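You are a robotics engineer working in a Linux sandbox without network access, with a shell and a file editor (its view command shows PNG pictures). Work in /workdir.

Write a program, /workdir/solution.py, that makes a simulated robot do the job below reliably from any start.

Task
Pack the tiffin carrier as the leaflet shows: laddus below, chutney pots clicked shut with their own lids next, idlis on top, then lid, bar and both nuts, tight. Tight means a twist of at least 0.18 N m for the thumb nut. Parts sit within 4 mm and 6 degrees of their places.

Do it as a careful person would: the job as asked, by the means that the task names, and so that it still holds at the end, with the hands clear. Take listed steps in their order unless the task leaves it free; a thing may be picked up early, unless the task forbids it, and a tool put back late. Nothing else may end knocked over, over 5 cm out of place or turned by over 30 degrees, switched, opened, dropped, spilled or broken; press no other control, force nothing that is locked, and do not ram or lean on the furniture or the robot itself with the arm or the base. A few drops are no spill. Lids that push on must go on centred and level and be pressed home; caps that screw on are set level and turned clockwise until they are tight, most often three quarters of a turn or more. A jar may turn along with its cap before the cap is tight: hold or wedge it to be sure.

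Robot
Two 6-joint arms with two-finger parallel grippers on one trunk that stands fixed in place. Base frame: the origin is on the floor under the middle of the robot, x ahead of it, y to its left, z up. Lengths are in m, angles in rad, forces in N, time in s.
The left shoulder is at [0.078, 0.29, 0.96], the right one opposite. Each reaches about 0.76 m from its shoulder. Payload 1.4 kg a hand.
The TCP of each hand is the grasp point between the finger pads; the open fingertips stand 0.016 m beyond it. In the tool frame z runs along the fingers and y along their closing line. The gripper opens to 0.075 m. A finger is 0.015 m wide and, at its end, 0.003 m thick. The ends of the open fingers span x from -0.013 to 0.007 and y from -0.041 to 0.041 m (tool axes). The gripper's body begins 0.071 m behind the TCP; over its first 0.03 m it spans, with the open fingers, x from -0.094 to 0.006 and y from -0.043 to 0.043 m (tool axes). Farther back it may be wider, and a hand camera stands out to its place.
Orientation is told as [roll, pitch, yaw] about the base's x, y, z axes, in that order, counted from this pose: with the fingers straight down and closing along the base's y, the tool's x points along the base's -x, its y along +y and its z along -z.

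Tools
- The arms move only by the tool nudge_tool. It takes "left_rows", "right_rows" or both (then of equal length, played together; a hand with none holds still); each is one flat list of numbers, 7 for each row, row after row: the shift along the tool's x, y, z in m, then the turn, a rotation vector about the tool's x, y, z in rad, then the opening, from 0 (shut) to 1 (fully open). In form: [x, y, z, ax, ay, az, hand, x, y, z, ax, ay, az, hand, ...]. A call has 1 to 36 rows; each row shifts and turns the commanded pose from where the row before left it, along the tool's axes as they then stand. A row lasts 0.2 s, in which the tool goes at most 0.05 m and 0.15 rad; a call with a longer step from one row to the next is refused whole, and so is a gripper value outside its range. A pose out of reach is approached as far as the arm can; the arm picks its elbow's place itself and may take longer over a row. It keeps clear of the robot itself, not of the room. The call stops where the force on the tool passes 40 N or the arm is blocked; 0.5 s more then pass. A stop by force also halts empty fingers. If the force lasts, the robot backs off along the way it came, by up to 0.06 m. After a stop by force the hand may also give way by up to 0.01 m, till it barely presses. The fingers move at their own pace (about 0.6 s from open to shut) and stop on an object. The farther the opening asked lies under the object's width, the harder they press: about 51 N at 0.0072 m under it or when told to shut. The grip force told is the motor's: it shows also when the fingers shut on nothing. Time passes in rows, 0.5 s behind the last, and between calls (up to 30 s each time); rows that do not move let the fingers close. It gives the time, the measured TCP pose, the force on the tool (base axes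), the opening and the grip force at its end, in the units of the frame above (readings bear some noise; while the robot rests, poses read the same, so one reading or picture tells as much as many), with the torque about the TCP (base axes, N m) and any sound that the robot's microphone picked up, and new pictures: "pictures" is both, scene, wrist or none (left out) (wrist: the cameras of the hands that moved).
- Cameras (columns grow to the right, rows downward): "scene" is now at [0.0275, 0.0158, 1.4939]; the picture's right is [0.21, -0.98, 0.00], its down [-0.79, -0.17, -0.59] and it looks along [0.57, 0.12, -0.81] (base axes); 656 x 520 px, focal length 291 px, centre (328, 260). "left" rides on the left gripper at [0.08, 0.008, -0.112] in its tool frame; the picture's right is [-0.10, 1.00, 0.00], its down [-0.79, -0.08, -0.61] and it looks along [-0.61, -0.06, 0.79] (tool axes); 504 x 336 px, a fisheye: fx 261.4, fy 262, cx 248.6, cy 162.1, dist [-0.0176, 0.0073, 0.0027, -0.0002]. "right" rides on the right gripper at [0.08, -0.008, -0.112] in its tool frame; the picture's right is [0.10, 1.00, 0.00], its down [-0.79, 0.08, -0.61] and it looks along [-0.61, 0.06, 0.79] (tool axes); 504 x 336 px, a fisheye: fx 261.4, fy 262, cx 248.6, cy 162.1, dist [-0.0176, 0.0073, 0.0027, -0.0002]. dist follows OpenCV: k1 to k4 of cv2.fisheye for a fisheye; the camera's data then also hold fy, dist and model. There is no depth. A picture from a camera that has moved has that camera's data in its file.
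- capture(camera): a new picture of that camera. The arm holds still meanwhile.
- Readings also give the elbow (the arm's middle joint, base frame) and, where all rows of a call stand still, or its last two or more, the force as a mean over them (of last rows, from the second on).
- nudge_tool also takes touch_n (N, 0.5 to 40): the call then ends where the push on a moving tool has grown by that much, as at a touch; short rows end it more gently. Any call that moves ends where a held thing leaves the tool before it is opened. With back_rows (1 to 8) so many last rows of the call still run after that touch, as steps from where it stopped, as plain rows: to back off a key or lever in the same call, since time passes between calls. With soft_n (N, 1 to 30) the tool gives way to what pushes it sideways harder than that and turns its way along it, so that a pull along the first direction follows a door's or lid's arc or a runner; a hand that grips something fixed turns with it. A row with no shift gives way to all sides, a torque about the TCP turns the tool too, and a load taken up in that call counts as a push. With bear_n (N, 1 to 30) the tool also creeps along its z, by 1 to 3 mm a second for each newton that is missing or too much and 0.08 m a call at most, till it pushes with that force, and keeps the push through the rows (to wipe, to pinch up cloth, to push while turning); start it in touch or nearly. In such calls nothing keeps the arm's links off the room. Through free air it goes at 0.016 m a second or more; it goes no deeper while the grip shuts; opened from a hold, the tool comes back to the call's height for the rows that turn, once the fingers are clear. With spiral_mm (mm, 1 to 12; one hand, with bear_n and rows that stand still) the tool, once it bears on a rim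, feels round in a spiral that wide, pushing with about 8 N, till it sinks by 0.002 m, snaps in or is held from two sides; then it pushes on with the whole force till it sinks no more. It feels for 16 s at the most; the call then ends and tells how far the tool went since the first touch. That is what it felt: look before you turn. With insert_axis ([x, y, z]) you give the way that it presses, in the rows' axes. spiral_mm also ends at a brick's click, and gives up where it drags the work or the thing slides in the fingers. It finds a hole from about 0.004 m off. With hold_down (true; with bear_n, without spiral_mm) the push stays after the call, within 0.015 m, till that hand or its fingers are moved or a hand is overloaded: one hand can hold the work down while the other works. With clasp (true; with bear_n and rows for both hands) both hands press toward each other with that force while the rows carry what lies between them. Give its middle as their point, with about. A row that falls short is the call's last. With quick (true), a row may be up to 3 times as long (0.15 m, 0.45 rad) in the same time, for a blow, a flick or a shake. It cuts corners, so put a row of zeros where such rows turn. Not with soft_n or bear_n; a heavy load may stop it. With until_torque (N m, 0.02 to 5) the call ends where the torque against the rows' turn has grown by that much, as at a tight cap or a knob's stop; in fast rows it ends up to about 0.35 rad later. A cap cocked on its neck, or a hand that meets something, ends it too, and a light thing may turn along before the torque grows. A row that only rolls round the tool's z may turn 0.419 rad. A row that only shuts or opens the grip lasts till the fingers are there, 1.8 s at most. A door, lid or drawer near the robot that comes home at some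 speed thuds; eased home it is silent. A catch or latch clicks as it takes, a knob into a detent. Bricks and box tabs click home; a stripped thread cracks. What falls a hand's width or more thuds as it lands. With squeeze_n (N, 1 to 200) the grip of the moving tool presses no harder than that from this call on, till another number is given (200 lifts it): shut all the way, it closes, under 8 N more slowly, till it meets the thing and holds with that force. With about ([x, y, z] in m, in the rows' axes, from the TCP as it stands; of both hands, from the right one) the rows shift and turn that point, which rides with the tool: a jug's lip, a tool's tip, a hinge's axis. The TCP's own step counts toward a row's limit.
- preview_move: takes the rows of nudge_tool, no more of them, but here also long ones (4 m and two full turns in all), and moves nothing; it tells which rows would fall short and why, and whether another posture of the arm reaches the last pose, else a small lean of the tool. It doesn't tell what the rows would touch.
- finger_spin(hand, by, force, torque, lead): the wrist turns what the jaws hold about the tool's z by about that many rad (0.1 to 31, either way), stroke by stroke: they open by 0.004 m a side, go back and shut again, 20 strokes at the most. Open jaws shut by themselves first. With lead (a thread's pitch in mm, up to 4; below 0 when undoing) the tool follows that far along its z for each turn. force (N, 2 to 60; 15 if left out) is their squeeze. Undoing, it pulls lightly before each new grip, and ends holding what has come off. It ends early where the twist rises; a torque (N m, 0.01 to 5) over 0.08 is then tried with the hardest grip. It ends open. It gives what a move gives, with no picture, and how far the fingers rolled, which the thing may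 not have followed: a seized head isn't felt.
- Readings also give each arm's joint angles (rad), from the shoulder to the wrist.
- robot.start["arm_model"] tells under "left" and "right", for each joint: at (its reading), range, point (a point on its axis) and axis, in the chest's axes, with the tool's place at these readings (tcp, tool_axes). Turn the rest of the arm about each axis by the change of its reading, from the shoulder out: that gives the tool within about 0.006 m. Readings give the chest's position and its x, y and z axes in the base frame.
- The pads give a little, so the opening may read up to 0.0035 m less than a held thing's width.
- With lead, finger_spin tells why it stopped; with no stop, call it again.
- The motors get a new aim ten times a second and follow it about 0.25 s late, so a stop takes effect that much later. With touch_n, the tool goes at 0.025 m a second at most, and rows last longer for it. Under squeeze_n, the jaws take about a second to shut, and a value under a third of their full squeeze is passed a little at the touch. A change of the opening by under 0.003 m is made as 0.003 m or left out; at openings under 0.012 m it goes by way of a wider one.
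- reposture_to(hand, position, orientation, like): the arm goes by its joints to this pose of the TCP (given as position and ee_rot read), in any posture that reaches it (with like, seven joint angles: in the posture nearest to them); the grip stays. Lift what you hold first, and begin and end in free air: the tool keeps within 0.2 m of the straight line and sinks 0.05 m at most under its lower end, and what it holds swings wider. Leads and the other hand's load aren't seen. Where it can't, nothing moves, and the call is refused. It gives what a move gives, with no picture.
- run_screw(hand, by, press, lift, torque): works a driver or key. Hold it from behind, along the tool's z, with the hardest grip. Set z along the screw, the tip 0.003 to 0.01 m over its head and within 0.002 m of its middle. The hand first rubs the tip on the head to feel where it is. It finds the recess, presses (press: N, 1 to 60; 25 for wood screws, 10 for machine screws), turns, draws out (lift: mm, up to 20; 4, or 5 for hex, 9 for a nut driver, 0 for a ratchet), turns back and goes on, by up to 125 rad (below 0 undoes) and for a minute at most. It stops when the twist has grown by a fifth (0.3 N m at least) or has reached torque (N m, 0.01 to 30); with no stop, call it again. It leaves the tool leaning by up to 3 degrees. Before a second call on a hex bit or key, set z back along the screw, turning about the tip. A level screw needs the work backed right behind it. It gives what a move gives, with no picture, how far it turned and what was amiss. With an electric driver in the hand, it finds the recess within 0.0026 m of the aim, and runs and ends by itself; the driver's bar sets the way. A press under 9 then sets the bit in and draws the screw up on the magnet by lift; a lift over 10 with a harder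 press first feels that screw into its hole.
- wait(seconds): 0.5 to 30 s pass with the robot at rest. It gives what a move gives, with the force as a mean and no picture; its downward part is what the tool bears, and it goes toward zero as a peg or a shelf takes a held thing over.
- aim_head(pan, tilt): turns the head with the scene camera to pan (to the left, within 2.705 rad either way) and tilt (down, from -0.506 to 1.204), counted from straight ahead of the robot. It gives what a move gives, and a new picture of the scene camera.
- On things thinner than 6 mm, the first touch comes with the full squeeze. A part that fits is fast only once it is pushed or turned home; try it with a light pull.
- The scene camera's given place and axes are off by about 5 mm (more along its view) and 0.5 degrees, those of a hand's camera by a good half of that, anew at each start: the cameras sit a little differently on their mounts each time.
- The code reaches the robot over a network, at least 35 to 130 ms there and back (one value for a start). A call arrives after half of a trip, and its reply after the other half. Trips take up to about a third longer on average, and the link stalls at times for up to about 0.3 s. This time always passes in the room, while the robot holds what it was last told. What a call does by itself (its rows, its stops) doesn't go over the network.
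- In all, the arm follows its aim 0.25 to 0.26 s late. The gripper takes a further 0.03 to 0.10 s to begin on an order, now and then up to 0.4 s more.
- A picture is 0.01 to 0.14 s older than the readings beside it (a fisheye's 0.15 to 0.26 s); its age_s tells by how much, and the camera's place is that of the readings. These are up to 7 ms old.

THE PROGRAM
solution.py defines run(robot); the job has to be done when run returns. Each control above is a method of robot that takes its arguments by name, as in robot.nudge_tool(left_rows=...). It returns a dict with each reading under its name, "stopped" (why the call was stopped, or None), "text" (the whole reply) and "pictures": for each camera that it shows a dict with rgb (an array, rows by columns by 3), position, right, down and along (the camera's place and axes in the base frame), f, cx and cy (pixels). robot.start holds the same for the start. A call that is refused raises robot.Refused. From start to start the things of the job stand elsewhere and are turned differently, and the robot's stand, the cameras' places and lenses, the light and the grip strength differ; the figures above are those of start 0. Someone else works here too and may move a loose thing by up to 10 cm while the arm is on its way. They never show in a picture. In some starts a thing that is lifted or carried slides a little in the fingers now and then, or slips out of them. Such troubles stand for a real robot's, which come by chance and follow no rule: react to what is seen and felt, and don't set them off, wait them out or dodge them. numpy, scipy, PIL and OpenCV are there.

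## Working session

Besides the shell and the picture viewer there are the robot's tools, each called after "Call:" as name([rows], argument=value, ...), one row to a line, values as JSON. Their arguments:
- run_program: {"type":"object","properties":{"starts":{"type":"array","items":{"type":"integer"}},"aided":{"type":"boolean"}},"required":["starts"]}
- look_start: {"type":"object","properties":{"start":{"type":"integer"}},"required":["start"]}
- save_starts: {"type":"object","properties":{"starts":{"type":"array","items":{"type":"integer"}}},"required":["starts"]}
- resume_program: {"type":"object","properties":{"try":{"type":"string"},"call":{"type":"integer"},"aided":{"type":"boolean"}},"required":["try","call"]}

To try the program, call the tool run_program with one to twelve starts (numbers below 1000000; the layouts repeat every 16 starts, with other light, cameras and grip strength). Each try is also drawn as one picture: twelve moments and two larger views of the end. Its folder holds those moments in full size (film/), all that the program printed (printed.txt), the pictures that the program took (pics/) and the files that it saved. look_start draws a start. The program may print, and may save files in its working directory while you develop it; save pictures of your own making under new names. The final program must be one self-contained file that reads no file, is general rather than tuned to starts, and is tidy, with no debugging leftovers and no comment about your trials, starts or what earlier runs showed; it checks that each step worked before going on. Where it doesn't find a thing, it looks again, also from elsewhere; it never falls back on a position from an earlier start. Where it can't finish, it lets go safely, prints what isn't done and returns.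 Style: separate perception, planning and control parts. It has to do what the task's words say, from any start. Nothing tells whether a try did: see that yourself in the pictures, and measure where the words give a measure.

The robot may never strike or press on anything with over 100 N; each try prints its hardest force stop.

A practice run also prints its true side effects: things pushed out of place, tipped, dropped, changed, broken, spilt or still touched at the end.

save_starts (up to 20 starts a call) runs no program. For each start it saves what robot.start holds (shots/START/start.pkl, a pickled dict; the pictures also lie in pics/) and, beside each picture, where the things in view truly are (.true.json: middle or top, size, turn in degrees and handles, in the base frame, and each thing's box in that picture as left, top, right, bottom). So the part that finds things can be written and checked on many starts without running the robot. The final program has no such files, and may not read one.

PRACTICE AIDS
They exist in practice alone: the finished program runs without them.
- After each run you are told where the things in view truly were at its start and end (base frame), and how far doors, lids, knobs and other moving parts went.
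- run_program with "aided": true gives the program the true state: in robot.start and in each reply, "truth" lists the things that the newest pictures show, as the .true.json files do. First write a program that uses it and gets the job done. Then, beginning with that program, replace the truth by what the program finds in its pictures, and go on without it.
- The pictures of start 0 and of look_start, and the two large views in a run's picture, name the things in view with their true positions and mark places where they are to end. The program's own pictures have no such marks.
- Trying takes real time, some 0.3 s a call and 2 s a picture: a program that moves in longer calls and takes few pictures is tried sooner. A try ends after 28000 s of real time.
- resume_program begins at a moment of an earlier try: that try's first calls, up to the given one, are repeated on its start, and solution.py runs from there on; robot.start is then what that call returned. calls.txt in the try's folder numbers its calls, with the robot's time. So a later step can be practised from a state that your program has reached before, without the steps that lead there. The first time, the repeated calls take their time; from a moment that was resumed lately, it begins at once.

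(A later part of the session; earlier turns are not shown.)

```bash
cd /workdir && cat src/g_control.py src/h_job.py; cat build.sh dev/harness.py dev/trial.py dev/lib.py dev/zoom.py dev/mont.py
```

```text
# =====================================================================================
# Control. The joints are soft and stick: long moves lead each joint by its friction,
# and the last millimetre is made with short pulses.
# =====================================================================================

STIFFNESS = np.array([80.0, 80.0, 80.0, 10.0, 10.0, 10.0])
LAG = np.array([0.0, 0.0, 0.0, 0.08, 0.08, 0.08])
ROW_TIME, MOST_ROWS = 0.2, 36
FULL_SQUEEZE = 200
JOINT_SETS = grid(*[[0, 1]] * 6)[1:]


class Friction:
    """Learns for each joint how far its aim must lead it: a bias, and a band to either side."""

    def __init__(self, kin):
        self.kin = kin
        self.state = np.zeros((6, 2))
        self.doubt = np.tile(np.eye(2) * 0.005 ** 2, (6, 1, 1))
        self.stick = np.zeros((6, 3))       # what a pulse needs on top of that, by its direction

    def band(self, q):
        torques = np.abs(self.kin.weight_torques(q))
        return np.array([0.008, 0.005, 0.010, 0.019, 0.019, 0.015]) + torques * [0, 0.0022, 0.001, 0.004, 0.004, 0]

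    def lead(self, q, side):
        return self.state[:, 0] + side * (self.band(q) + self.state[:, 1])

    def pulse(self, q, step):
        side = np.sign(step)
        return self.lead(q, 1.1 * side) + side * self.stick[np.arange(6), side.astype(int)] + step / 0.9

    def learn_move(self, q, side, lead, travel):
        self.doubt += np.diag([(0.0003 + 0.002 * travel) ** 2, (0.0002 + 0.0015 * travel) ** 2])
        self.stick *= np.exp(-20 * travel)
        H = np.stack([np.ones(6), side], 1)
        spread = np.einsum("jab,jb->ja", self.doubt, H)
        gain = spread / ((spread * H).sum(1) + 0.002 ** 2)[:, None] * np.abs(side)[:, None]
        self.state += gain * np.clip(lead - self.lead(q, side), -0.008, 0.008)[:, None]
        self.doubt -= gain[:, :, None] * spread[:, None, :]

    def learn_pulse(self, step, moved):
        side = np.sign(step)
        short = side * (step - moved)
        short = np.where(side * moved < 0.4 * np.abs(step), np.maximum(short, 0.0025), short)
        index = np.arange(6), side.astype(int)
        self.stick[index] = np.clip(self.stick[index] + 0.55 * np.abs(side) * np.clip(short, -0.006, 0.006), -0.012, 0.014)


class Tolerance:
    """How exactly a point that rides with the hand is to be placed."""

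    def __init__(self, across, height, lean, yaw):
        self.limits = np.array([across, across, height, lean, lean, yaw])

    def error(self, at, goal, point):
        shift = apply(goal, point) - apply(at, point)
        return np.r_[shift, turn_vector(goal[:3, :3] @ at[:3, :3].T)] / self.limits


class Hand:
    def __init__(self, robot, world, planner, name):
        self.robot, self.world, self.planner, self.name = robot, world, planner, name
        self.arm = world.arms[name]
        self.friction = Friction(self.arm.kin)
        self.aim = self.arm.q       # joint angles of the commanded pose
        self.in_step = False        # whether aim is known to be what the robot was told
        self.opening = MAX_OPENING  # as commanded
        self.squeeze = FULL_SQUEEZE
        self.reply = robot.start

    @property
    def at(self):
        return self.arm.tool()

    @property
    def width(self):
        return self.arm.opening

    @property
    def held(self):
        return next((thing for thing in self.world.things if thing.holder == self.name), None)

    # ---- calls ----

    def take_readings(self, reply, way=()):
        self.reply = reply
        for name, arm in self.world.arms.items():
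            arm.read(reply, way if name == self.name else ())

    def synchronise(self):
        """Makes the commanded pose a known one: where the hand is."""
        T = self.arm.kin.tool(self.arm.q)
        c = [float(v) for v in hand_coordinates(T)]
        self.aim = self.arm.q
        try:
            self.take_readings(self.robot.reposture_to(hand=self.name, position=c[:3], orientation=c[3:],
                                                       like=[float(v) for v in np.insert(self.arm.q, 2, 0.0)]))
            self.in_step = True
        except self.robot.Refused:
            self.in_step = False

    def send(self, aims, way=(), **options):
        """Plays joint aims, one a row. Raises a Setback if the robot stops short."""
        limits, rows, last = self.arm.kin.limits, [], self.aim
        for aim in np.clip(aims, limits[:, 0] + 0.003, limits[:, 1] - 0.003):
            distance, angle = gap(*self.arm.kin.tool(np.array([last, aim])))
            count = int(max(distance / 0.046, angle / 0.138)) + 1
            between = np.linspace(last, aim, count + 1)
            T = self.arm.kin.tool(between)
            rows += [(move_of(inverse(T[i]) @ T[i + 1]), between[i + 1]) for i in range(count)]
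            last = aim
        batches = np.array_split(np.arange(len(rows)), (len(rows) - 1) // MOST_ROWS + 1)
        for batch in batches:
            flat = [float(v) for i in batch for v in (*rows[i][0], self.opening / MAX_OPENING)]
            reply = self.robot.nudge_tool(**{self.name + "_rows": flat}, **options)
            stopped = reply["stopped"] or ("commanded pose is now" in reply["text"] and "it fell short")
            self.take_readings(reply, way if batch is batches[-1] and not stopped else ())
            self.aim = rows[batch[-1]][1]
            if stopped:
                self.aim, self.in_step = self.arm.q, False
                raise Stopped(f"the {self.name} hand was stopped: {stopped}")

    # ---- moves ----

    def exert(self, q, force, point):
        """Lead of the joints with which a point of the hand pushes with a force."""
        T, P, A = self.arm.kin.chain(q)
        lever = (T[..., :3, :3] @ point + T[..., :3, 3])[..., None, :] - P
        return (np.cross(lever, force) * A).sum(-1) / STIFFNESS

    def bearing_load(self, q):
        """Lead of the joints that carries what the hand holds."""
        thing = self.held
        return self.exert(q, thing.part.weight * EZ, thing.pose[:3, 3]) if thing else 0 * q

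    def relaxed(self, q):
        """The aim at which no joint strains against its friction."""
        return q + self.friction.lead(q, 0) + self.bearing_load(q)

    def follow(self, poses, free=True):
        """Takes the real hand through poses, one a row; free says that it touches nothing."""
        arm, way, flank = self.arm, [self.arm.q], self.arm.side
        for T in poses:
            flank = arm.side_after(flank, arm.solve(T, flank) - way[-1])
            way.append(arm.solve(T, flank))
            if arm.kin.slack(way[-1]) < -0.07:
                raise Setback(f"the {self.name} hand cannot reach that far")
        self.follow_joints(np.array(way), free)

    def follow_joints(self, way, free=True):
        way = np.vstack([way, way[-1], way[-1]])
        way[1:-1] = (way[:-2] + 2 * way[1:-1] + way[2:]) / 4
        steps, sides = np.diff(way, axis=0), [np.zeros(6)]
        for before, step in zip([steps[0], *steps], steps):
            turning = (before * sides[-1] > 0.003) & (step * sides[-1] < 0)
            sides.append(np.clip(sides[-1] + np.where(turning, 0, step / 0.0015), -1, 1))
        way, sides = way[1:], np.array(sides[1:])
        aims = way + self.friction.lead(way, sides) + self.bearing_load(way) + LAG * steps / ROW_TIME
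        before = self.arm.q
        self.send(np.vstack([aims, aims[-1], self.relaxed(way[-1])]), way[:-4])
        steady = (np.abs(sides[-7:].sum(0)) == len(sides[-7:])) & (np.abs(steps[-8:].sum(0)) > 0.006) & free
        self.friction.learn_move(self.arm.q, sides[-1] * steady, aims[-1] - self.bearing_load(way[-1]) - self.arm.q,
                                 min(np.linalg.norm(way[-1] - before), 1.0))

    def go(self, goal, pace=0.028):
        """Goes to a pose by a clear way."""
        if not self.in_step:
            self.synchronise()
        opening = max(self.width, self.opening)
        self.follow(self.planner.timed(self.name, self.planner.route(self.name, goal, opening), opening, pace))

    def straight(self, goal, pace=0.012, free=True):
        way = np.array([hand_coordinates(self.at), hand_coordinates(goal)])
        self.follow(self.planner.timed(self.name, way, self.width, pace), free)

    def pulse(self, step, learn=True):
        """Moves joints by a few mrad; those whose step is zero stay put."""
        before = self.arm.q
        aim = before + self.friction.pulse(before, step) + self.bearing_load(before)
        self.send([aim, aim, self.relaxed(before + step)])
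        if learn:
            self.friction.learn_pulse(step, self.arm.q - before)

    def best_step(self, error, tolerance, point):
        """The pulse that leaves the least error, seeing that each joint that moves adds scatter."""
        arm = self.arm
        T, P, A = arm.kin.chain(arm.q)
        J = np.vstack([np.cross(A, apply(T, point) - P).T, A.T]) / tolerance.limits[:, None]
        weights = (J ** 2).sum(0)
        Js = J * JOINT_SETS[:, None, :]
        steps = np.linalg.solve(Js.transpose(0, 2, 1) @ Js + np.diag(0.02 * weights), (error @ Js)[..., None])[..., 0]
        costs = (((error - steps @ J.T) ** 2).sum(1) + (weights * (0.0007 ** 2 * JOINT_SETS + (0.25 * steps) ** 2)).sum(1))
        step = np.clip(steps[costs.argmin()], -0.015, 0.015)
        return step + (arm.side_after(arm.side, np.sign(step)) - arm.side) * arm.errors[ArmModel.PLAY]

    def settle(self, goal, tolerance, point=np.zeros(3), tries=12):
        """Corrects the pose till a point of the hand is within the tolerance."""
        for _ in range(tries):
            error = tolerance.error(self.at, goal, point)
            if max(np.hypot(*error[:2]), *np.abs(error[2:])) < 1:
                return True
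            self.pulse(self.best_step(error, tolerance, point))
        return False

    def set_grip(self, opening, squeeze=FULL_SQUEEZE, rows=3):
        self.opening = float(np.clip(opening, 0.0, MAX_OPENING))
        options = {} if squeeze == self.squeeze else {"squeeze_n": squeeze}
        self.squeeze = squeeze
        self.send([self.aim] * rows, **options)

    def look(self, tries=1):
        picture = self.world.develop(self.name, self.robot.capture(camera=self.name)["pictures"][self.name])
        self.world.observe(picture, tries)
        return picture


# =====================================================================================
# The job.
# =====================================================================================

PARKED = {"left": (0.14, 0.48, 0.99, 0.0, 0.0, 0.9), "right": (0.21, -0.30, 1.0, 0.0, 0.0, 0.0)}
PARTS = {"left": [(Tin(), 3), (Lid(), 1)],
         "right": [(Laddu(), 4), (Idli(), 4), (Cap("red"), 1), (Cap("green"), 1), (Pot("red"), 1), (Pot("green"), 1),
                   (Bar(), 1), (Nut(), 2)]}


def first_spread(part):
    spread = on_level(0.004, 0.08 if part.period else 0.0)
    spread[2] = LADDU_CUP if isinstance(part, Laddu) else 0.0
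    return spread


class Job:
    def __init__(self, robot):
        self.robot = robot
        self.world = World(robot.start)
        self.planner = Planner(self.world)
        self.hands = {name: Hand(robot, self.world, self.planner, name) for name in HANDS}
        self.trays, self.frame, self.seat_votes = {}, None, {}

    # ---- looking round ----

    def park(self, hand):
        hand.go(hand_pose(PARKED[hand.name]))

    def overview(self, pan=0.1, tilt=0.98):
        reply = self.robot.aim_head(pan=pan, tilt=tilt)
        self.hands["left"].take_readings(reply)
        picture = self.world.develop("scene", reply["pictures"]["scene"])
        self.world.observe(picture, 3)
        return picture

    def find_layout(self):
        world = self.world
        for hand in self.hands.values():
            self.park(hand)
        for pan, tilt in ((0.1, 0.98), (0.35, 0.9), (-0.2, 0.9), (0.1, 1.15)):
            picture = self.overview(pan, tilt)
            for T in world.find_trays(picture):
                if all(gap(T, tray.pose)[0] > 0.2 for tray in world.all(Tray)):
                    world.track(picture, world.add(Tray(), T, on_level(0.01, 0.04)), 3)
            if len(world.all(Tray)) == 2:
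                self.trays = dict(zip(HANDS, sorted(world.all(Tray), key=lambda tray: -tray.pose[1, 3])))
                middle = np.mean([tray.pose[:3, 3] for tray in self.trays.values()], 0)
                for T in world.find(picture, Frame(), middle, 0.24, TABLE_Z):
                    if world.ground(T[:3, 3]) == TABLE_Z:
                        self.frame = world.add(Frame(), T, on_level(0.005, 0.1))
                        self.frame.packed = True
                        world.track(picture, self.frame)
                        self.planner.unknown_top = TABLE_Z + TRAY_FLOOR + HANDLE_Z + HANDLE_R
                        return
        raise Setback("the trays and the frame were not found")

    def stock(self, side):
        return [thing for thing in self.world.things if any(thing.part is part for part, _ in PARTS[side])]

    def missing(self, side, credit=0):
        counts = [(part, count - sum(t.part is part and t.credit >= credit for t in self.world.things))
                  for part, count in PARTS[side]]
        return [(part, count) for part, count in counts if count > 0]

    def take_stock(self, picture, side):
        world = self.world
        for thing in self.stock(side):
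            if thing.credit <= 0 or thing.sight == "missed" and thing.credit < 3:
                world.remove(thing)
        for part, count in self.missing(side):
            for T in world.find(picture, part, self.trays[side].pose[:3, 3], 0.2):
                if count > 0 and world.is_vacant(part, T):
                    world.track(picture, world.add(part, T, first_spread(part)))
                    count -= 1
        for tin in world.all(Tin):
            if tin.sight == "seen":
                self.seat_votes[tin] = self.seat_votes.get(tin, 0.0) + world.seat_evidence(picture, tin)

    def tour(self, hand, point, distances, count, tries=2):
        """Yields pictures of a point from several sides."""
        for view in self.planner.viewpoints(hand.name, point, distances, count, hand.opening):
            if hand.arm.slack(view) > 0.03:
                try:
                    hand.go(view)
                except Setback:
                    continue
                yield hand.look(tries)

    def calibrate(self, side):
        """Fixes an arm's errors by the edges of its tray, till several views in a row agree."""
        hand, tray = self.hands[side], self.trays[side]
        for _ in range(3):
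            agreed = 0
            for count in (1, 4):
                for _ in self.tour(hand, tray.pose[:3, 3] - 0.08 * EX, (0.29, 0.38), count, 12):
                    agreed += 1 if tray.sight == "seen" and tray.share > 0.65 else -1
            if agreed >= 3:
                return
            self.world.start_over(side)
        raise Setback(f"the {side} hand's camera does not show its tray where it should")

    def survey(self, side):
        """Looks at a tray from many sides: this finds its parts and calibrates the arm further."""
        hand, tray = self.hands[side], self.trays[side]
        self.calibrate(side)
        for offset, count in ((0.01, 4), (0.08, 2), (-0.03, 3), (0.1, 3), (0.03, 4)):
            for picture in self.tour(hand, tray.pose[:3, 3] + offset * EX, (0.22, 0.33), count):
                self.take_stock(picture, side)
            if not self.missing(side, credit=2):
                break
        if self.missing(side, credit=1):
            raise Setback("not found: " + ", ".join(part.name for part, _ in self.missing(side, credit=1)))
        list(self.tour(hand, self.frame.pose[:3, 3] + 0.04 * EZ, (0.26, 0.38), 2, 3))
        self.park(hand)
#!/bin/sh
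# dev build: ./build.sh dev NAME  (NAME = function in dev/trial.py) ; final: ./build.sh
cd /workdir
cat src/[a-z]_*.py > dev/allcode.py
if [ "$1" = dev ]; then
printf 'import sys; sys.path.insert(0, "/workdir/dev")\nimport harness\ndef run(robot): harness.main(robot, "%s")\n' "$2" > solution.py
else cp dev/allcode.py solution.py; fi
python3 -m pyflakes dev/allcode.py 2>/dev/null || python3 -m py_compile dev/allcode.py
"""Dev only: logs calls, snapshots the world at each picture, checkpoints the job for resume_program."""
import pickle, time, glob, os, traceback, builtins
import allcode
from allcode import *
np.set_printoptions(precision=1, suppress=True, linewidth=220)
STD = ('clock', 'left_', 'right_', 'chest', 'head pan', 'stops so', 'left joints allow', 'right joints allow', 'taken')
class Proxy:
    def __init__(s, robot): s._r = robot; s.start = robot.start; s.Refused = robot.Refused; s.n = 0; s.clock = robot.start['clock']; s.log = open('calls.pkl', 'wb'); s.truth = {}; s.job = None
    def __reduce__(s): return (str, ('robot',))
    def __getattr__(s, name):
        def call(**kw):
            r = getattr(s._r, name)(**kw); s.n += 1; s.clock = r.get('clock', s.clock)
            if r.get('truth'): s.truth = r['truth']
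            ex = [l for l in r['text'].split('\n') if not l.startswith(STD)]
            if ex or r.get('stopped'): say('   >>', name, r.get('stopped'), ex)
            pickle.dump((s.n, name, kw, r), s.log); s.log.flush()
            return r
        return call
R = None; VERBOSE = dict(move=True, look=True)
def say(*a): print('[%d]' % R.n, *a, file=LOG, flush=True)
def tell(*a): say(*a); print('[%d]' % R.n, *a)
def mm(v): return np.round(np.asarray(v) * 1e3, 1)
def instrument():
    snaps = open('snaps.pkl', 'wb'); moves = open('moves.pkl', 'wb')
    develop, observe = World.develop, World.observe
    def develop2(w, cam, shot):
        pickle.dump((R.n, cam, None, w), snaps); snaps.flush(); return develop(w, cam, shot)
    def observe2(w, p, tries=1):
        c0 = w.camera(p); before = {t: t.pose for t in w.things}; observe(w, p, tries); d = move_of(inverse(c0) @ w.camera(p))
        def one(t):
            g = gap(before[t], t.pose)
            return '%s%s%.0f%s' % (t.part.name[:3] + ('C' if isinstance(t.part, Cap) else ''), {'seen': ':', 'missed': '!'}[t.sight], t.share * 100, '(%.1f,%.1f)' % (g[0] * 1e3, np.degrees(g[1])) if g[0] > .0007 or t.holder else '')
        if VERBOSE['look']: say('look', p.camera[0], 'cam %.1fmm %.2fdeg' % (np.linalg.norm(d[:3]) * 1e3, np.degrees(np.linalg.norm(d[3:]))), ' '.join(one(t) for t in w.things if t.sight != 'unseen'))
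    World.develop, World.observe = develop2, observe2
    fj, pulse, settle = Hand.follow_joints, Hand.pulse, Hand.settle
    def fj2(h, way, free=True):
        q0, st = h.arm.q, h.friction.state.copy(); fj(h, way, free); k = h.arm.kin; e = h.arm.q - way[-1]; T = k.tool(way[-1]); A = k.tool(h.arm.q)
        pickle.dump((R.n, 'follow', h.name, way, h.arm.q, st, h.friction.state.copy(), str(h.held)), moves); moves.flush()
        if VERBOSE['move']: say('  move', h.name[0], len(way), mm(h.at[:3, 3]).round(), 'err', mm(A[:3, 3] - T[:3, 3]), '%.1fdeg' % np.degrees(gap(A, T)[1]), 'dq', mm(e).round(), 'bend %.2f' % (h.arm.q[2] + k.zero[2] + np.pi / 2), 'F', h.reply[h.name + '_ft_force'], 'w', mm(h.width))
    def pulse2(h, step, learn=True):
        q0, st = h.arm.q, h.friction.stick.copy(); pulse(h, step, learn)
        pickle.dump((R.n, 'pulse', h.name, q0, step, h.arm.q, st, h.friction.state.copy(), str(h.held)), moves); moves.flush()
        if VERBOSE['move']: say('     pulse', mm(step), 'got', mm(h.arm.q - q0))
    def settle2(h, goal, tol, point=np.zeros(3), tries=12):
        n = R.n; e0 = tol.error(h.at, goal, point) * tol.limits; ok = settle(h, goal, tol, point, tries)
        say('  settle', ok, R.n - n, 'pulses', mm(e0), '->', mm(tol.error(h.at, goal, point) * tol.limits)); return ok
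    Hand.follow_joints, Hand.pulse, Hand.settle = fj2, pulse2, settle2
def checkpoint(job, tag):
    pickle.dump((R.n, R.clock, tag, job), open('ck_%04d.pkl' % R.n, 'wb')); say('CHECKPOINT', tag)
def restore(robot):
    for f in sorted(glob.glob('/workdir/runs/*/ck_*.pkl'), reverse=True):
        try: n, clock, tag, job = pickle.load(open(f, 'rb'))
        except Exception: continue
        if abs(clock - robot.start['clock']) < 0.25 and all(np.abs(a.q - np.array(robot.start[h + '_joint angles'])[JOINT_SLOTS]).max() < 0.004 for h, a in job.world.arms.items()):
            job.robot = robot
            for h in job.hands.values(): h.robot = robot
            robot.n = n; print('restored', f, tag); return job, tag
    raise SystemExit('no checkpoint')
def main(robot, name):
    global R, LOG
    LOG = open('log.txt', 'w'); pickle.dump(robot.start, open('start.pkl', 'wb'))
    R = Proxy(robot); instrument(); t = time.time()
    import trial
    try:
        job, tag = restore(R) if robot.start['clock'] > 0 else (Job(R), None)
        getattr(trial, name)(job, tag)
    except Exception: traceback.print_exc(file=LOG); LOG.flush(); print(traceback.format_exc()[-500:])
    print('calls', R.n, 'clock', R.clock, 'real %.0f' % (time.time() - t), 'cpu %.0f' % time.process_time())
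from harness import *
import harness
def show(job):
    for t in job.world.things: say('  ', t, mm(job.world.where(t)[:3, 3]), '%.1f' % np.degrees(yaw_of(t.pose)), '%.2f' % job.seat_votes.get(t, 0))
    for a in job.world.arms.values(): say(a.hand, *mm(a.errors).reshape(6, 6))
def survey(job, tag):
    job.find_layout(); job.survey('right'); job.survey('left'); job.planner.unknown_top = TABLE_Z
    show(job); checkpoint(job, 'surveyed')
    w = job.world; h = job.hands['right']
    for kind, dz, dist, n in ((Bar, .02, (.15, .22), 3), (Nut, .005, (.14, .19), 3)):
        for v in job.planner.viewpoints('right', w.all(kind)[0].pose[:3, 3] + dz * EZ, dist, n):
            h.go(v); h.settle(v, Tolerance(.00035, .0007, .015, .005)); h.look()
    for z, n in ((.12, 5), (.03, 2)):
        list(job.tour(h, job.frame.pose[:3, 3] + z * EZ, (.17, .26), n))
    job.park(h); show(job)
import glob, pickle, sys, time
sys.path.insert(0,'/workdir/dev')
from allcode import *
import allcode
def stream(f):
    with open(f,'rb') as h:
        while True:
            try: yield pickle.load(h)
            except EOFError: return
def rundir(run): return sorted(glob.glob('/workdir/runs/%s*'%run))[0]
def snaps(run,want=None):
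    C={n:r for n,_,_,r in stream(rundir(run)+'/calls.pkl') if r.get('pictures') and (want is None or n in want)}
    return {n:(cam,C[n]['pictures'][cam],w) for n,cam,_,w in stream(rundir(run)+'/snaps.pkl') if n in C}
def ck(run,n=''): return pickle.load(open(sorted(glob.glob(rundir(run)+'/ck_%s*.pkl'%n))[-1],'rb'))[3]
np.set_printoptions(precision=2,suppress=True,linewidth=220)
def overlay(w,pic,sc=2,things=None,rot=True):
    im=cv2.resize((255*(np.clip(pic.rgb[...,::-1],0,255)/255.)**.75).astype(np.uint8),None,fx=sc,fy=sc,interpolation=cv2.INTER_CUBIC)
    e=cv2.resize(pic.free,None,fx=sc,fy=sc,interpolation=cv2.INTER_NEAREST); im[cv2.morphologyEx(e,cv2.MORPH_GRADIENT,np.ones((2,2),np.uint8))>0]=(255,200,0)
    for t in things or w.things:
        if t.lost or t.covered: continue
        T=w.where(t); sh=w.shown(pic,t.part,T,[t])
        if not sh.any(): continue
        T=inverse(w.camera(pic))@T; X,D,O,rows=(a[sh] for a in joined(t.part.outline(inverse(T)[:3,3])))
        at,ta,n=pic.project_edges(apply(T,X),D@T[:3,:3].T,O@T[:3,:3].T); off=pic.seek_edges(at,ta,n,rows,2.0)
        for a,o,f in zip(at,off,pic.is_free(at)):
            if f: cv2.circle(im,tuple(np.round(((a+.5)*sc-.5)*16).astype(int)),int(8+2*sc),(0,255,0) if abs(o)<.8 else (0,0,255),-1,cv2.LINE_AA,shift=4)
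    return cv2.rotate(im,cv2.ROTATE_180) if rot and pic.camera!='scene' else im
def tile(a,cols,out='/workdir/dev/v.png'):
    h=max(i.shape[0] for i in a); w=max(i.shape[1] for i in a); a=[np.pad(i,((0,h-i.shape[0]),(0,w-i.shape[1]),(0,0))) for i in a]
    while len(a)%cols: a.append(a[0]*0)
    cv2.imwrite(out,np.vstack([np.hstack(a[i:i+cols]) for i in range(0,len(a),cols)]))
import cv2, numpy as np, sys, glob
# usage: zoom.py cols size  run:pic:u:v:half ...   (u,v in the upright picture)
def crop(spec, size):
    run,pic,u,v,h=spec.split(':'); u,v,h=int(u),int(v),int(h)
    f=sorted(glob.glob(f'/workdir/runs/{run}*/pics/{pic}*.png'))[0]; im=cv2.imread(f)
    if 'scene' not in f: im=cv2.rotate(im,cv2.ROTATE_180)
    im=(255*(im/255.)**.65).astype(np.uint8); s=size/(2*h)
    out=cv2.warpAffine(im,np.array([[s,0,size/2-s*u],[0,s,size/2-s*v]]),(size,size),flags=cv2.INTER_CUBIC)
    cv2.putText(out,spec,(5,16),0,0.5,(0,255,255),1); return out
cols,size=int(sys.argv[1]),int(sys.argv[2]); a=[crop(s,size) for s in sys.argv[3:]]
while len(a)%cols: a.append(a[0]*0)
cv2.imwrite('/workdir/dev/v.png',np.vstack([np.hstack(a[i:i+cols]) for i in range(0,len(a),cols)]))
import cv2, numpy as np, sys, glob
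def mont(files, scale=1.5, cols=2, out='/workdir/dev/v.png', rotate=True, gamma=0.75):
    a=[]
    for f in files:
        im=cv2.imread(f)
        if rotate and 'scene' not in f: im=cv2.rotate(im,cv2.ROTATE_180)
        im=(255*(im/255.)**gamma).astype(np.uint8)
        im=cv2.resize(im,(int(504*scale),int(336*scale)),interpolation=cv2.INTER_CUBIC)
        cv2.putText(im,f.split('/')[-1][:-4],(5,20),0,0.6,(0,255,255),2); a.append(im)
    while len(a)%cols: a.append(a[0]*0)
    cv2.imwrite(out,np.vstack([np.hstack(a[i:i+cols]) for i in range(0,len(a),cols)]))
if __name__=='__main__':
    run=sys.argv[1]; sc=float(sys.argv[2]); cols=int(sys.argv[3])
    fs=[]
    for n in sys.argv[4:]: fs+=sorted(glob.glob(f'/workdir/runs/{run}*/pics/{n}*.png'))
    mont(fs,sc,cols)
```

View /workdir/start0/pics/000_scene.png

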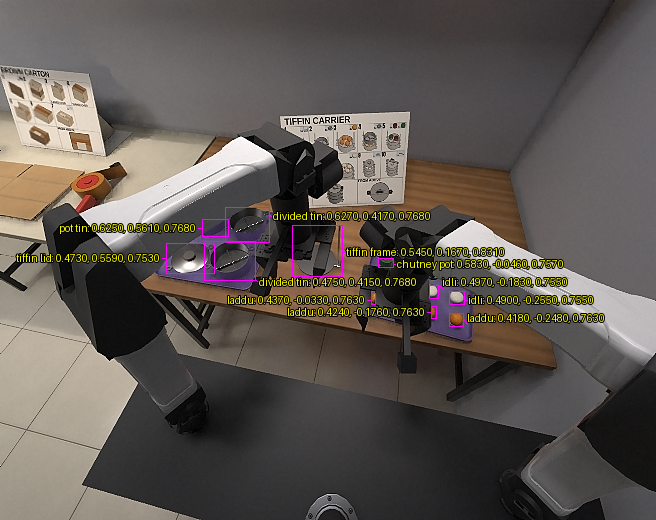

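```bash
cd /workdir && ls runs runs/011_start1/ && ls runs/011_start1/pics | tr '\n' ' ' && tail -n 75 runs/011_start1/log.txt | grep -v pulse | cut -c1-200 | head -70
```

```text
runs:
002_start1
003_start1
004_start1
005_start1
006_start0
007_start0
007_start6
008_start6
009_start6
010_start6
011_start1
011_start11
011_start6

runs/011_start1/:
calls.pkl
calls.txt
ck_0066.pkl
film
film.png
log.txt
moves.pkl
pics
printed.txt
snaps.pkl
solution.py
start.pkl
000_left.json 000_left.png 000_right.json 000_right.png 000_scene.json 000_scene.png 006_scene.json 006_scene.png 009_right.json 009_right.png 011_right.json 011_right.png 014_right.json 014_right.png 016_right.json 016_right.png 019_right.json 019_right.png 022_right.json 022_right.png 025_right.json 025_right.png 028_right.json 028_right.png 032_right.json 032_right.png 036_right.json 036_right.png 039_right.json 039_right.png 042_right.json 042_right.png 045_right.json 045_right.png 049_right.json 049_right.png 053_right.json 053_right.png 056_right.json 056_right.png 060_left.json 060_left.png 062_left.json 062_left.png 065_left.json 065_left.png 069_left.json 069_left.png 071_left.json 071_left.png 074_left.json 074_left.png 076_left.json 076_left.png 080_left.json 080_left.png 083_left.json 083_left.png 085_left.json 085_left.png 088_left.json 088_left.png 100_right.json 100_right.png 106_right.json 106_right.png 109_right.json 109_right.png 120_right.json 120_right.png 125_right.json 125_right.png 134_right.json 134_right.png 136_right.json 136_right.png 139_right.json 139_right.png 142_right.json 142_right.png 144_right.json 144_right.png 147_right.json 147_right.png 149_right.json 149_right.png 151_right.json 151_right.png [75] look r cam 1.0mm 0.09deg tra:100 fra!34 gre:88 bar:75 redC:100
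[76]   move r 22 [ 475. -116.  833.] err [-1.7  0.  -1.3] 0.3deg dq [ 1. -4. 12. -6. -3.  3.] bend 0.67 F [-0.1, -0.3, -1.1] w 75.0
[80] look r cam 1.6mm 0.13deg tra:100 lad:91 idl:82 idl:69 idl:62 gre:100 bar:75(2.3,0.1) redC:68 lad:94
[81]   move r 14 [ 429. -143.  836.] err [-0.7  0.2 -0.5] 0.2deg dq [ 2. -1.  6. -7.  3.  0.] bend 1.96 F [-1.3, -0.4, 0.2] w 75.0
[83] look r cam 0.6mm 0.18deg tra:100 fra:84(1.7,0.1) lad:94 idl:72 idl:66 greC:72 gre:100 bar:86 redC:69 lad:100
[84]   move r 27 [ 484. -283.  816.] err [ 2.5  0.1 -0. ] 0.6deg dq [ 2.  4. -7. -3.  2. -6.] bend 1.23 F [0.8, -0.8, -0.3] w 75.0
[93] look r cam 0.6mm 0.07deg tra:97 greC:79 red:100 gre:100 bar:81 redC:85 nut!18
[94]   move r 22 [ 501. -302.  804.] err [-0.6  0.2  0. ] 0.2deg dq [ 1. -2.  3. -1.  1. -3.] bend 0.67 F [-1.4, 0.6, -1.7] w 75.0
[97] look r cam 0.9mm 0.06deg tra:100 idl:62 red:100 lad:100 nut!25 nut!32
[99]   move r 36 [ 487. -260.  804.] err [ 1.7 -0.8  1.4] 0.7deg dq [-2. -4.  1. -6.  4.  4.] bend 0.63 F [-1.0, -0.2, 0.2] w 75.0
[105] look r cam 1.4mm 0.09deg tra:94 lad:84 idl:69 idl:66 idl:100 idl:52 greC:67 red:92 bar:71 lad:97 lad:97 lad:92 nut!10 nut!30
[106]   move r 20 [343.  50. 955.] err [-4.8 -3.3 -2.9] 1.1deg dq [ 2. -5. 15.  9. -1.  0.] bend 1.01 F [-1.2, -1.2, -2.2] w 75.0
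[107] look r cam 1.1mm 0.25deg tra:100 tra:84 fra:54(1.0,0.3) gre:98 bar:86 redC:67 tin:94 tin:57
[108]   move r 19 [328.  69. 943.] err [-2.2 -2.1 -2.6] 0.6deg dq [ 2. -2.  9.  4.  1.  6.] bend 1.40 F [-1.5, -0.9, -1.5] w 75.0
[109] look r cam 0.6mm 0.05deg tra:94 fra:51 lad:100 idl:69 idl:75 idl:88 idl:72 greC:72 red:76 gre:98 redC:65 lad:94 lad:81 lad:68
[111]   move r 41 [329.  48. 931.] err [-0.7  0.6  1.1] 0.2deg dq [ 2. -1. -4.  4. -1.  4.] bend 1.59 F [1.2, 1.8, -0.8] w 75.0
[112] look r cam 0.7mm 0.18deg tra:97 lad:100 tin:69
[113]   move r 11 [371.  23. 959.] err [-0.9  0.2  1.1] 0.3deg dq [ 1. -4.  3.  0. -2. -2.] bend 1.15 F [2.0, 2.9, 0.9] w 75.0
[114] look r cam 1.1mm 0.09deg tra:100 tra:94 fra:55 lad:100 idl:97 idl:100 lad:100 tin:63 tin:60
[115]   move r 11 [365.  67. 923.] err [-0.8 -0.8 -0.8] 0.3deg dq [-0. -1.  6. -0. -2.  1.] bend 0.62 F [1.9, 1.4, 0.4] w 75.0
[116] look r cam 1.0mm 0.17deg tra:100 lad:94 tin:70 tin:56
[117]   move r 15 [353.  19. 881.] err [-0.7  1.2 -0.7] 0.3deg dq [ 2.  4. -4.  2. -3.  0.] bend 1.35 F [0.8, 0.8, -1.0] w 75.0
[118] look r cam 0.5mm 0.04deg fra:67(2.8,1.4) tin:93 tin:64
[119]   move r 29 [346.  90. 879.] err [-0.8 -1.1 -5.4] 0.3deg dq [ -0.   1.  18. -14.   0.   1.] bend 0.76 F [0.7, 0.6, -1.7] w 75.0
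[120] look r cam 0.8mm 0.16deg tra:98 tra:100 fra:53(0.9,0.3) lad:100 idl:78 idl:81 idl:72 idl:69 greC:78 red:70 gre:93 redC:80 lad:100 lad:100 nut:78(0.8,0.0) tin:81
[121]   move r 22 [ 213. -303. 1005.] err [ 2.7 -2.6  4.5] 1.0deg dq [-10.  -3. -20.   6.   2. -17.] bend 1.66 F [0.5, 0.2, 0.8] w 75.0
[121]    tray [ 376.1 -173.8  740. ] 1.3 0.00
[121]    tray [403.  459.9 740. ] 6.9 0.00
[121]    frame [374.2  82.5 742.1] 170.0 0.00
[121]    laddu [264.1 -68.8 745.3] 0.0 0.00
[121]    idli [ 340.1 -210.8  744. ] -0.0 0.00
[121]    idli [ 341.7 -282.5  744. ] 0.0 0.00
[121]    idli [336.9 -66.8 744. ] -0.0 0.00
[121]    idli [ 338.5 -138.8  744. ] -0.0 0.00
[121]    green pot lid [ 413.2 -209.2  744. ] -0.0 0.00
[121]    red pot [ 414.8 -281.   744. ] -0.0 0.00
[121]    green pot [409.8 -65.4 744. ] -0.0 0.00
[121]    bar [ 483.8 -123.   744. ] 91.3 0.00
[121]    red pot lid [ 411.7 -137.2  744. ] -0.0 0.00
[121]    laddu [ 265.7 -140.8  745.2] -0.0 0.00
[121]    laddu [ 267.2 -212.6  745.1] -0.0 0.00
[121]    laddu [ 268.8 -284.5  745.3] 0.0 0.00
[121]    nut [ 482.4 -290.3  744. ] 0.0 0.00
[121]    nut [ 499.3 -234.2  744. ] -0.0 0.00
[121]    tin [486.4 396.9 744. ] 138.6 -0.05
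[121]    tin [469.2 539.5 744. ] 146.6 0.05
[121]    tin [335.7 378.9 744. ] 136.7 -0.29
[121]    lid [319.3 522.3 744. ] 144.8 0.00
[121] left [  5.1  18.   11.  -29.   -7.7  48.5] [-15.4   1.5  -0.4   2.3 -25.6   6.9] [ 0.   0.1 -0.5  3.8  4.9  0. ] [ 1.5 -0.2  0.5  0.5  1.5  0.4] [ 0.  0. -0. -0.  0.  0.] [-2.3  2.6 -2.8  0.5  4
[121] right [ -6.8   2.5   5.9 -56.8 -21.5 -10.4] [-23.7  -1.5  -2.7  -2.1 -21.2   3. ] [ 0.   0.9 -1.1  6.5  8.6  0. ] [ 1.3 -0.2 -0.2  0.4  0.9  0.1] [-0.3 -0.1 -0.1  1.2  1.3  0.9] [-0.   5.8  0.9 
```

```bash
cd /workdir && python3 dev/mont.py 011_start1 1.0 3 100 106 109 120 125 134 136 139 142
```

```text
(no output)
```

View /workdir/dev/v.png

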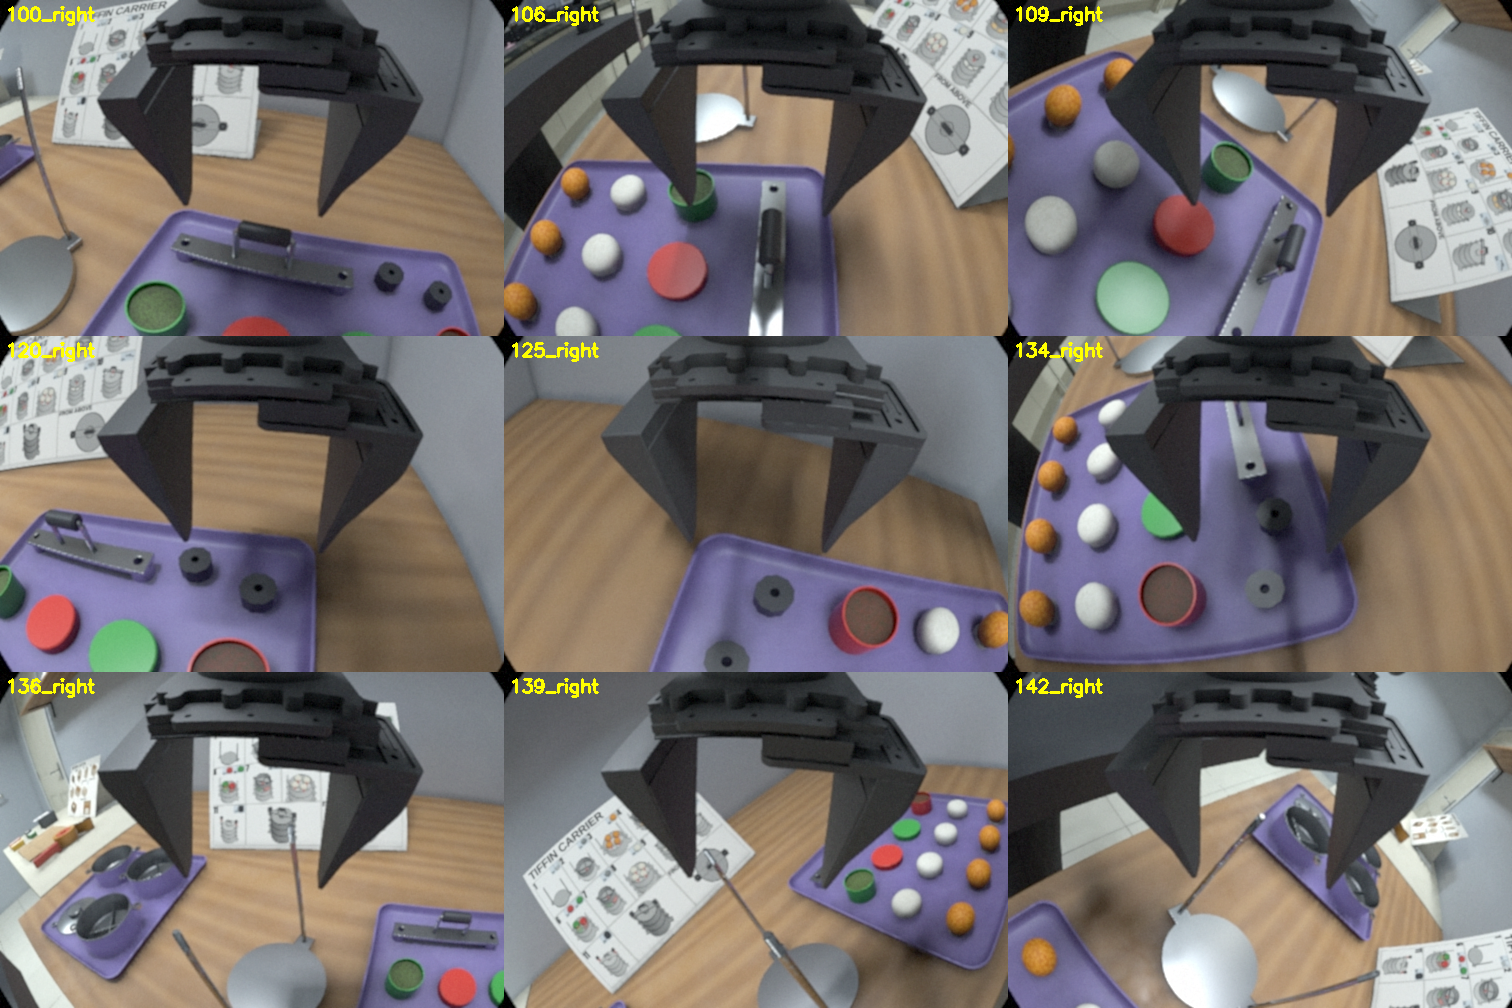

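```bash
cd /workdir && python3 dev/zoom.py 4 370 011_start1:120:196:230:30 011_start1:120:258:256:30 011_start1:125:270:260:30 011_start1:134:262:215:60 011_start1:100:265:255:50 011_start1:100:335:275:35 011_start1:120:130:230:35 011_start1:100:70:242:25
```

```text
(no output)
```

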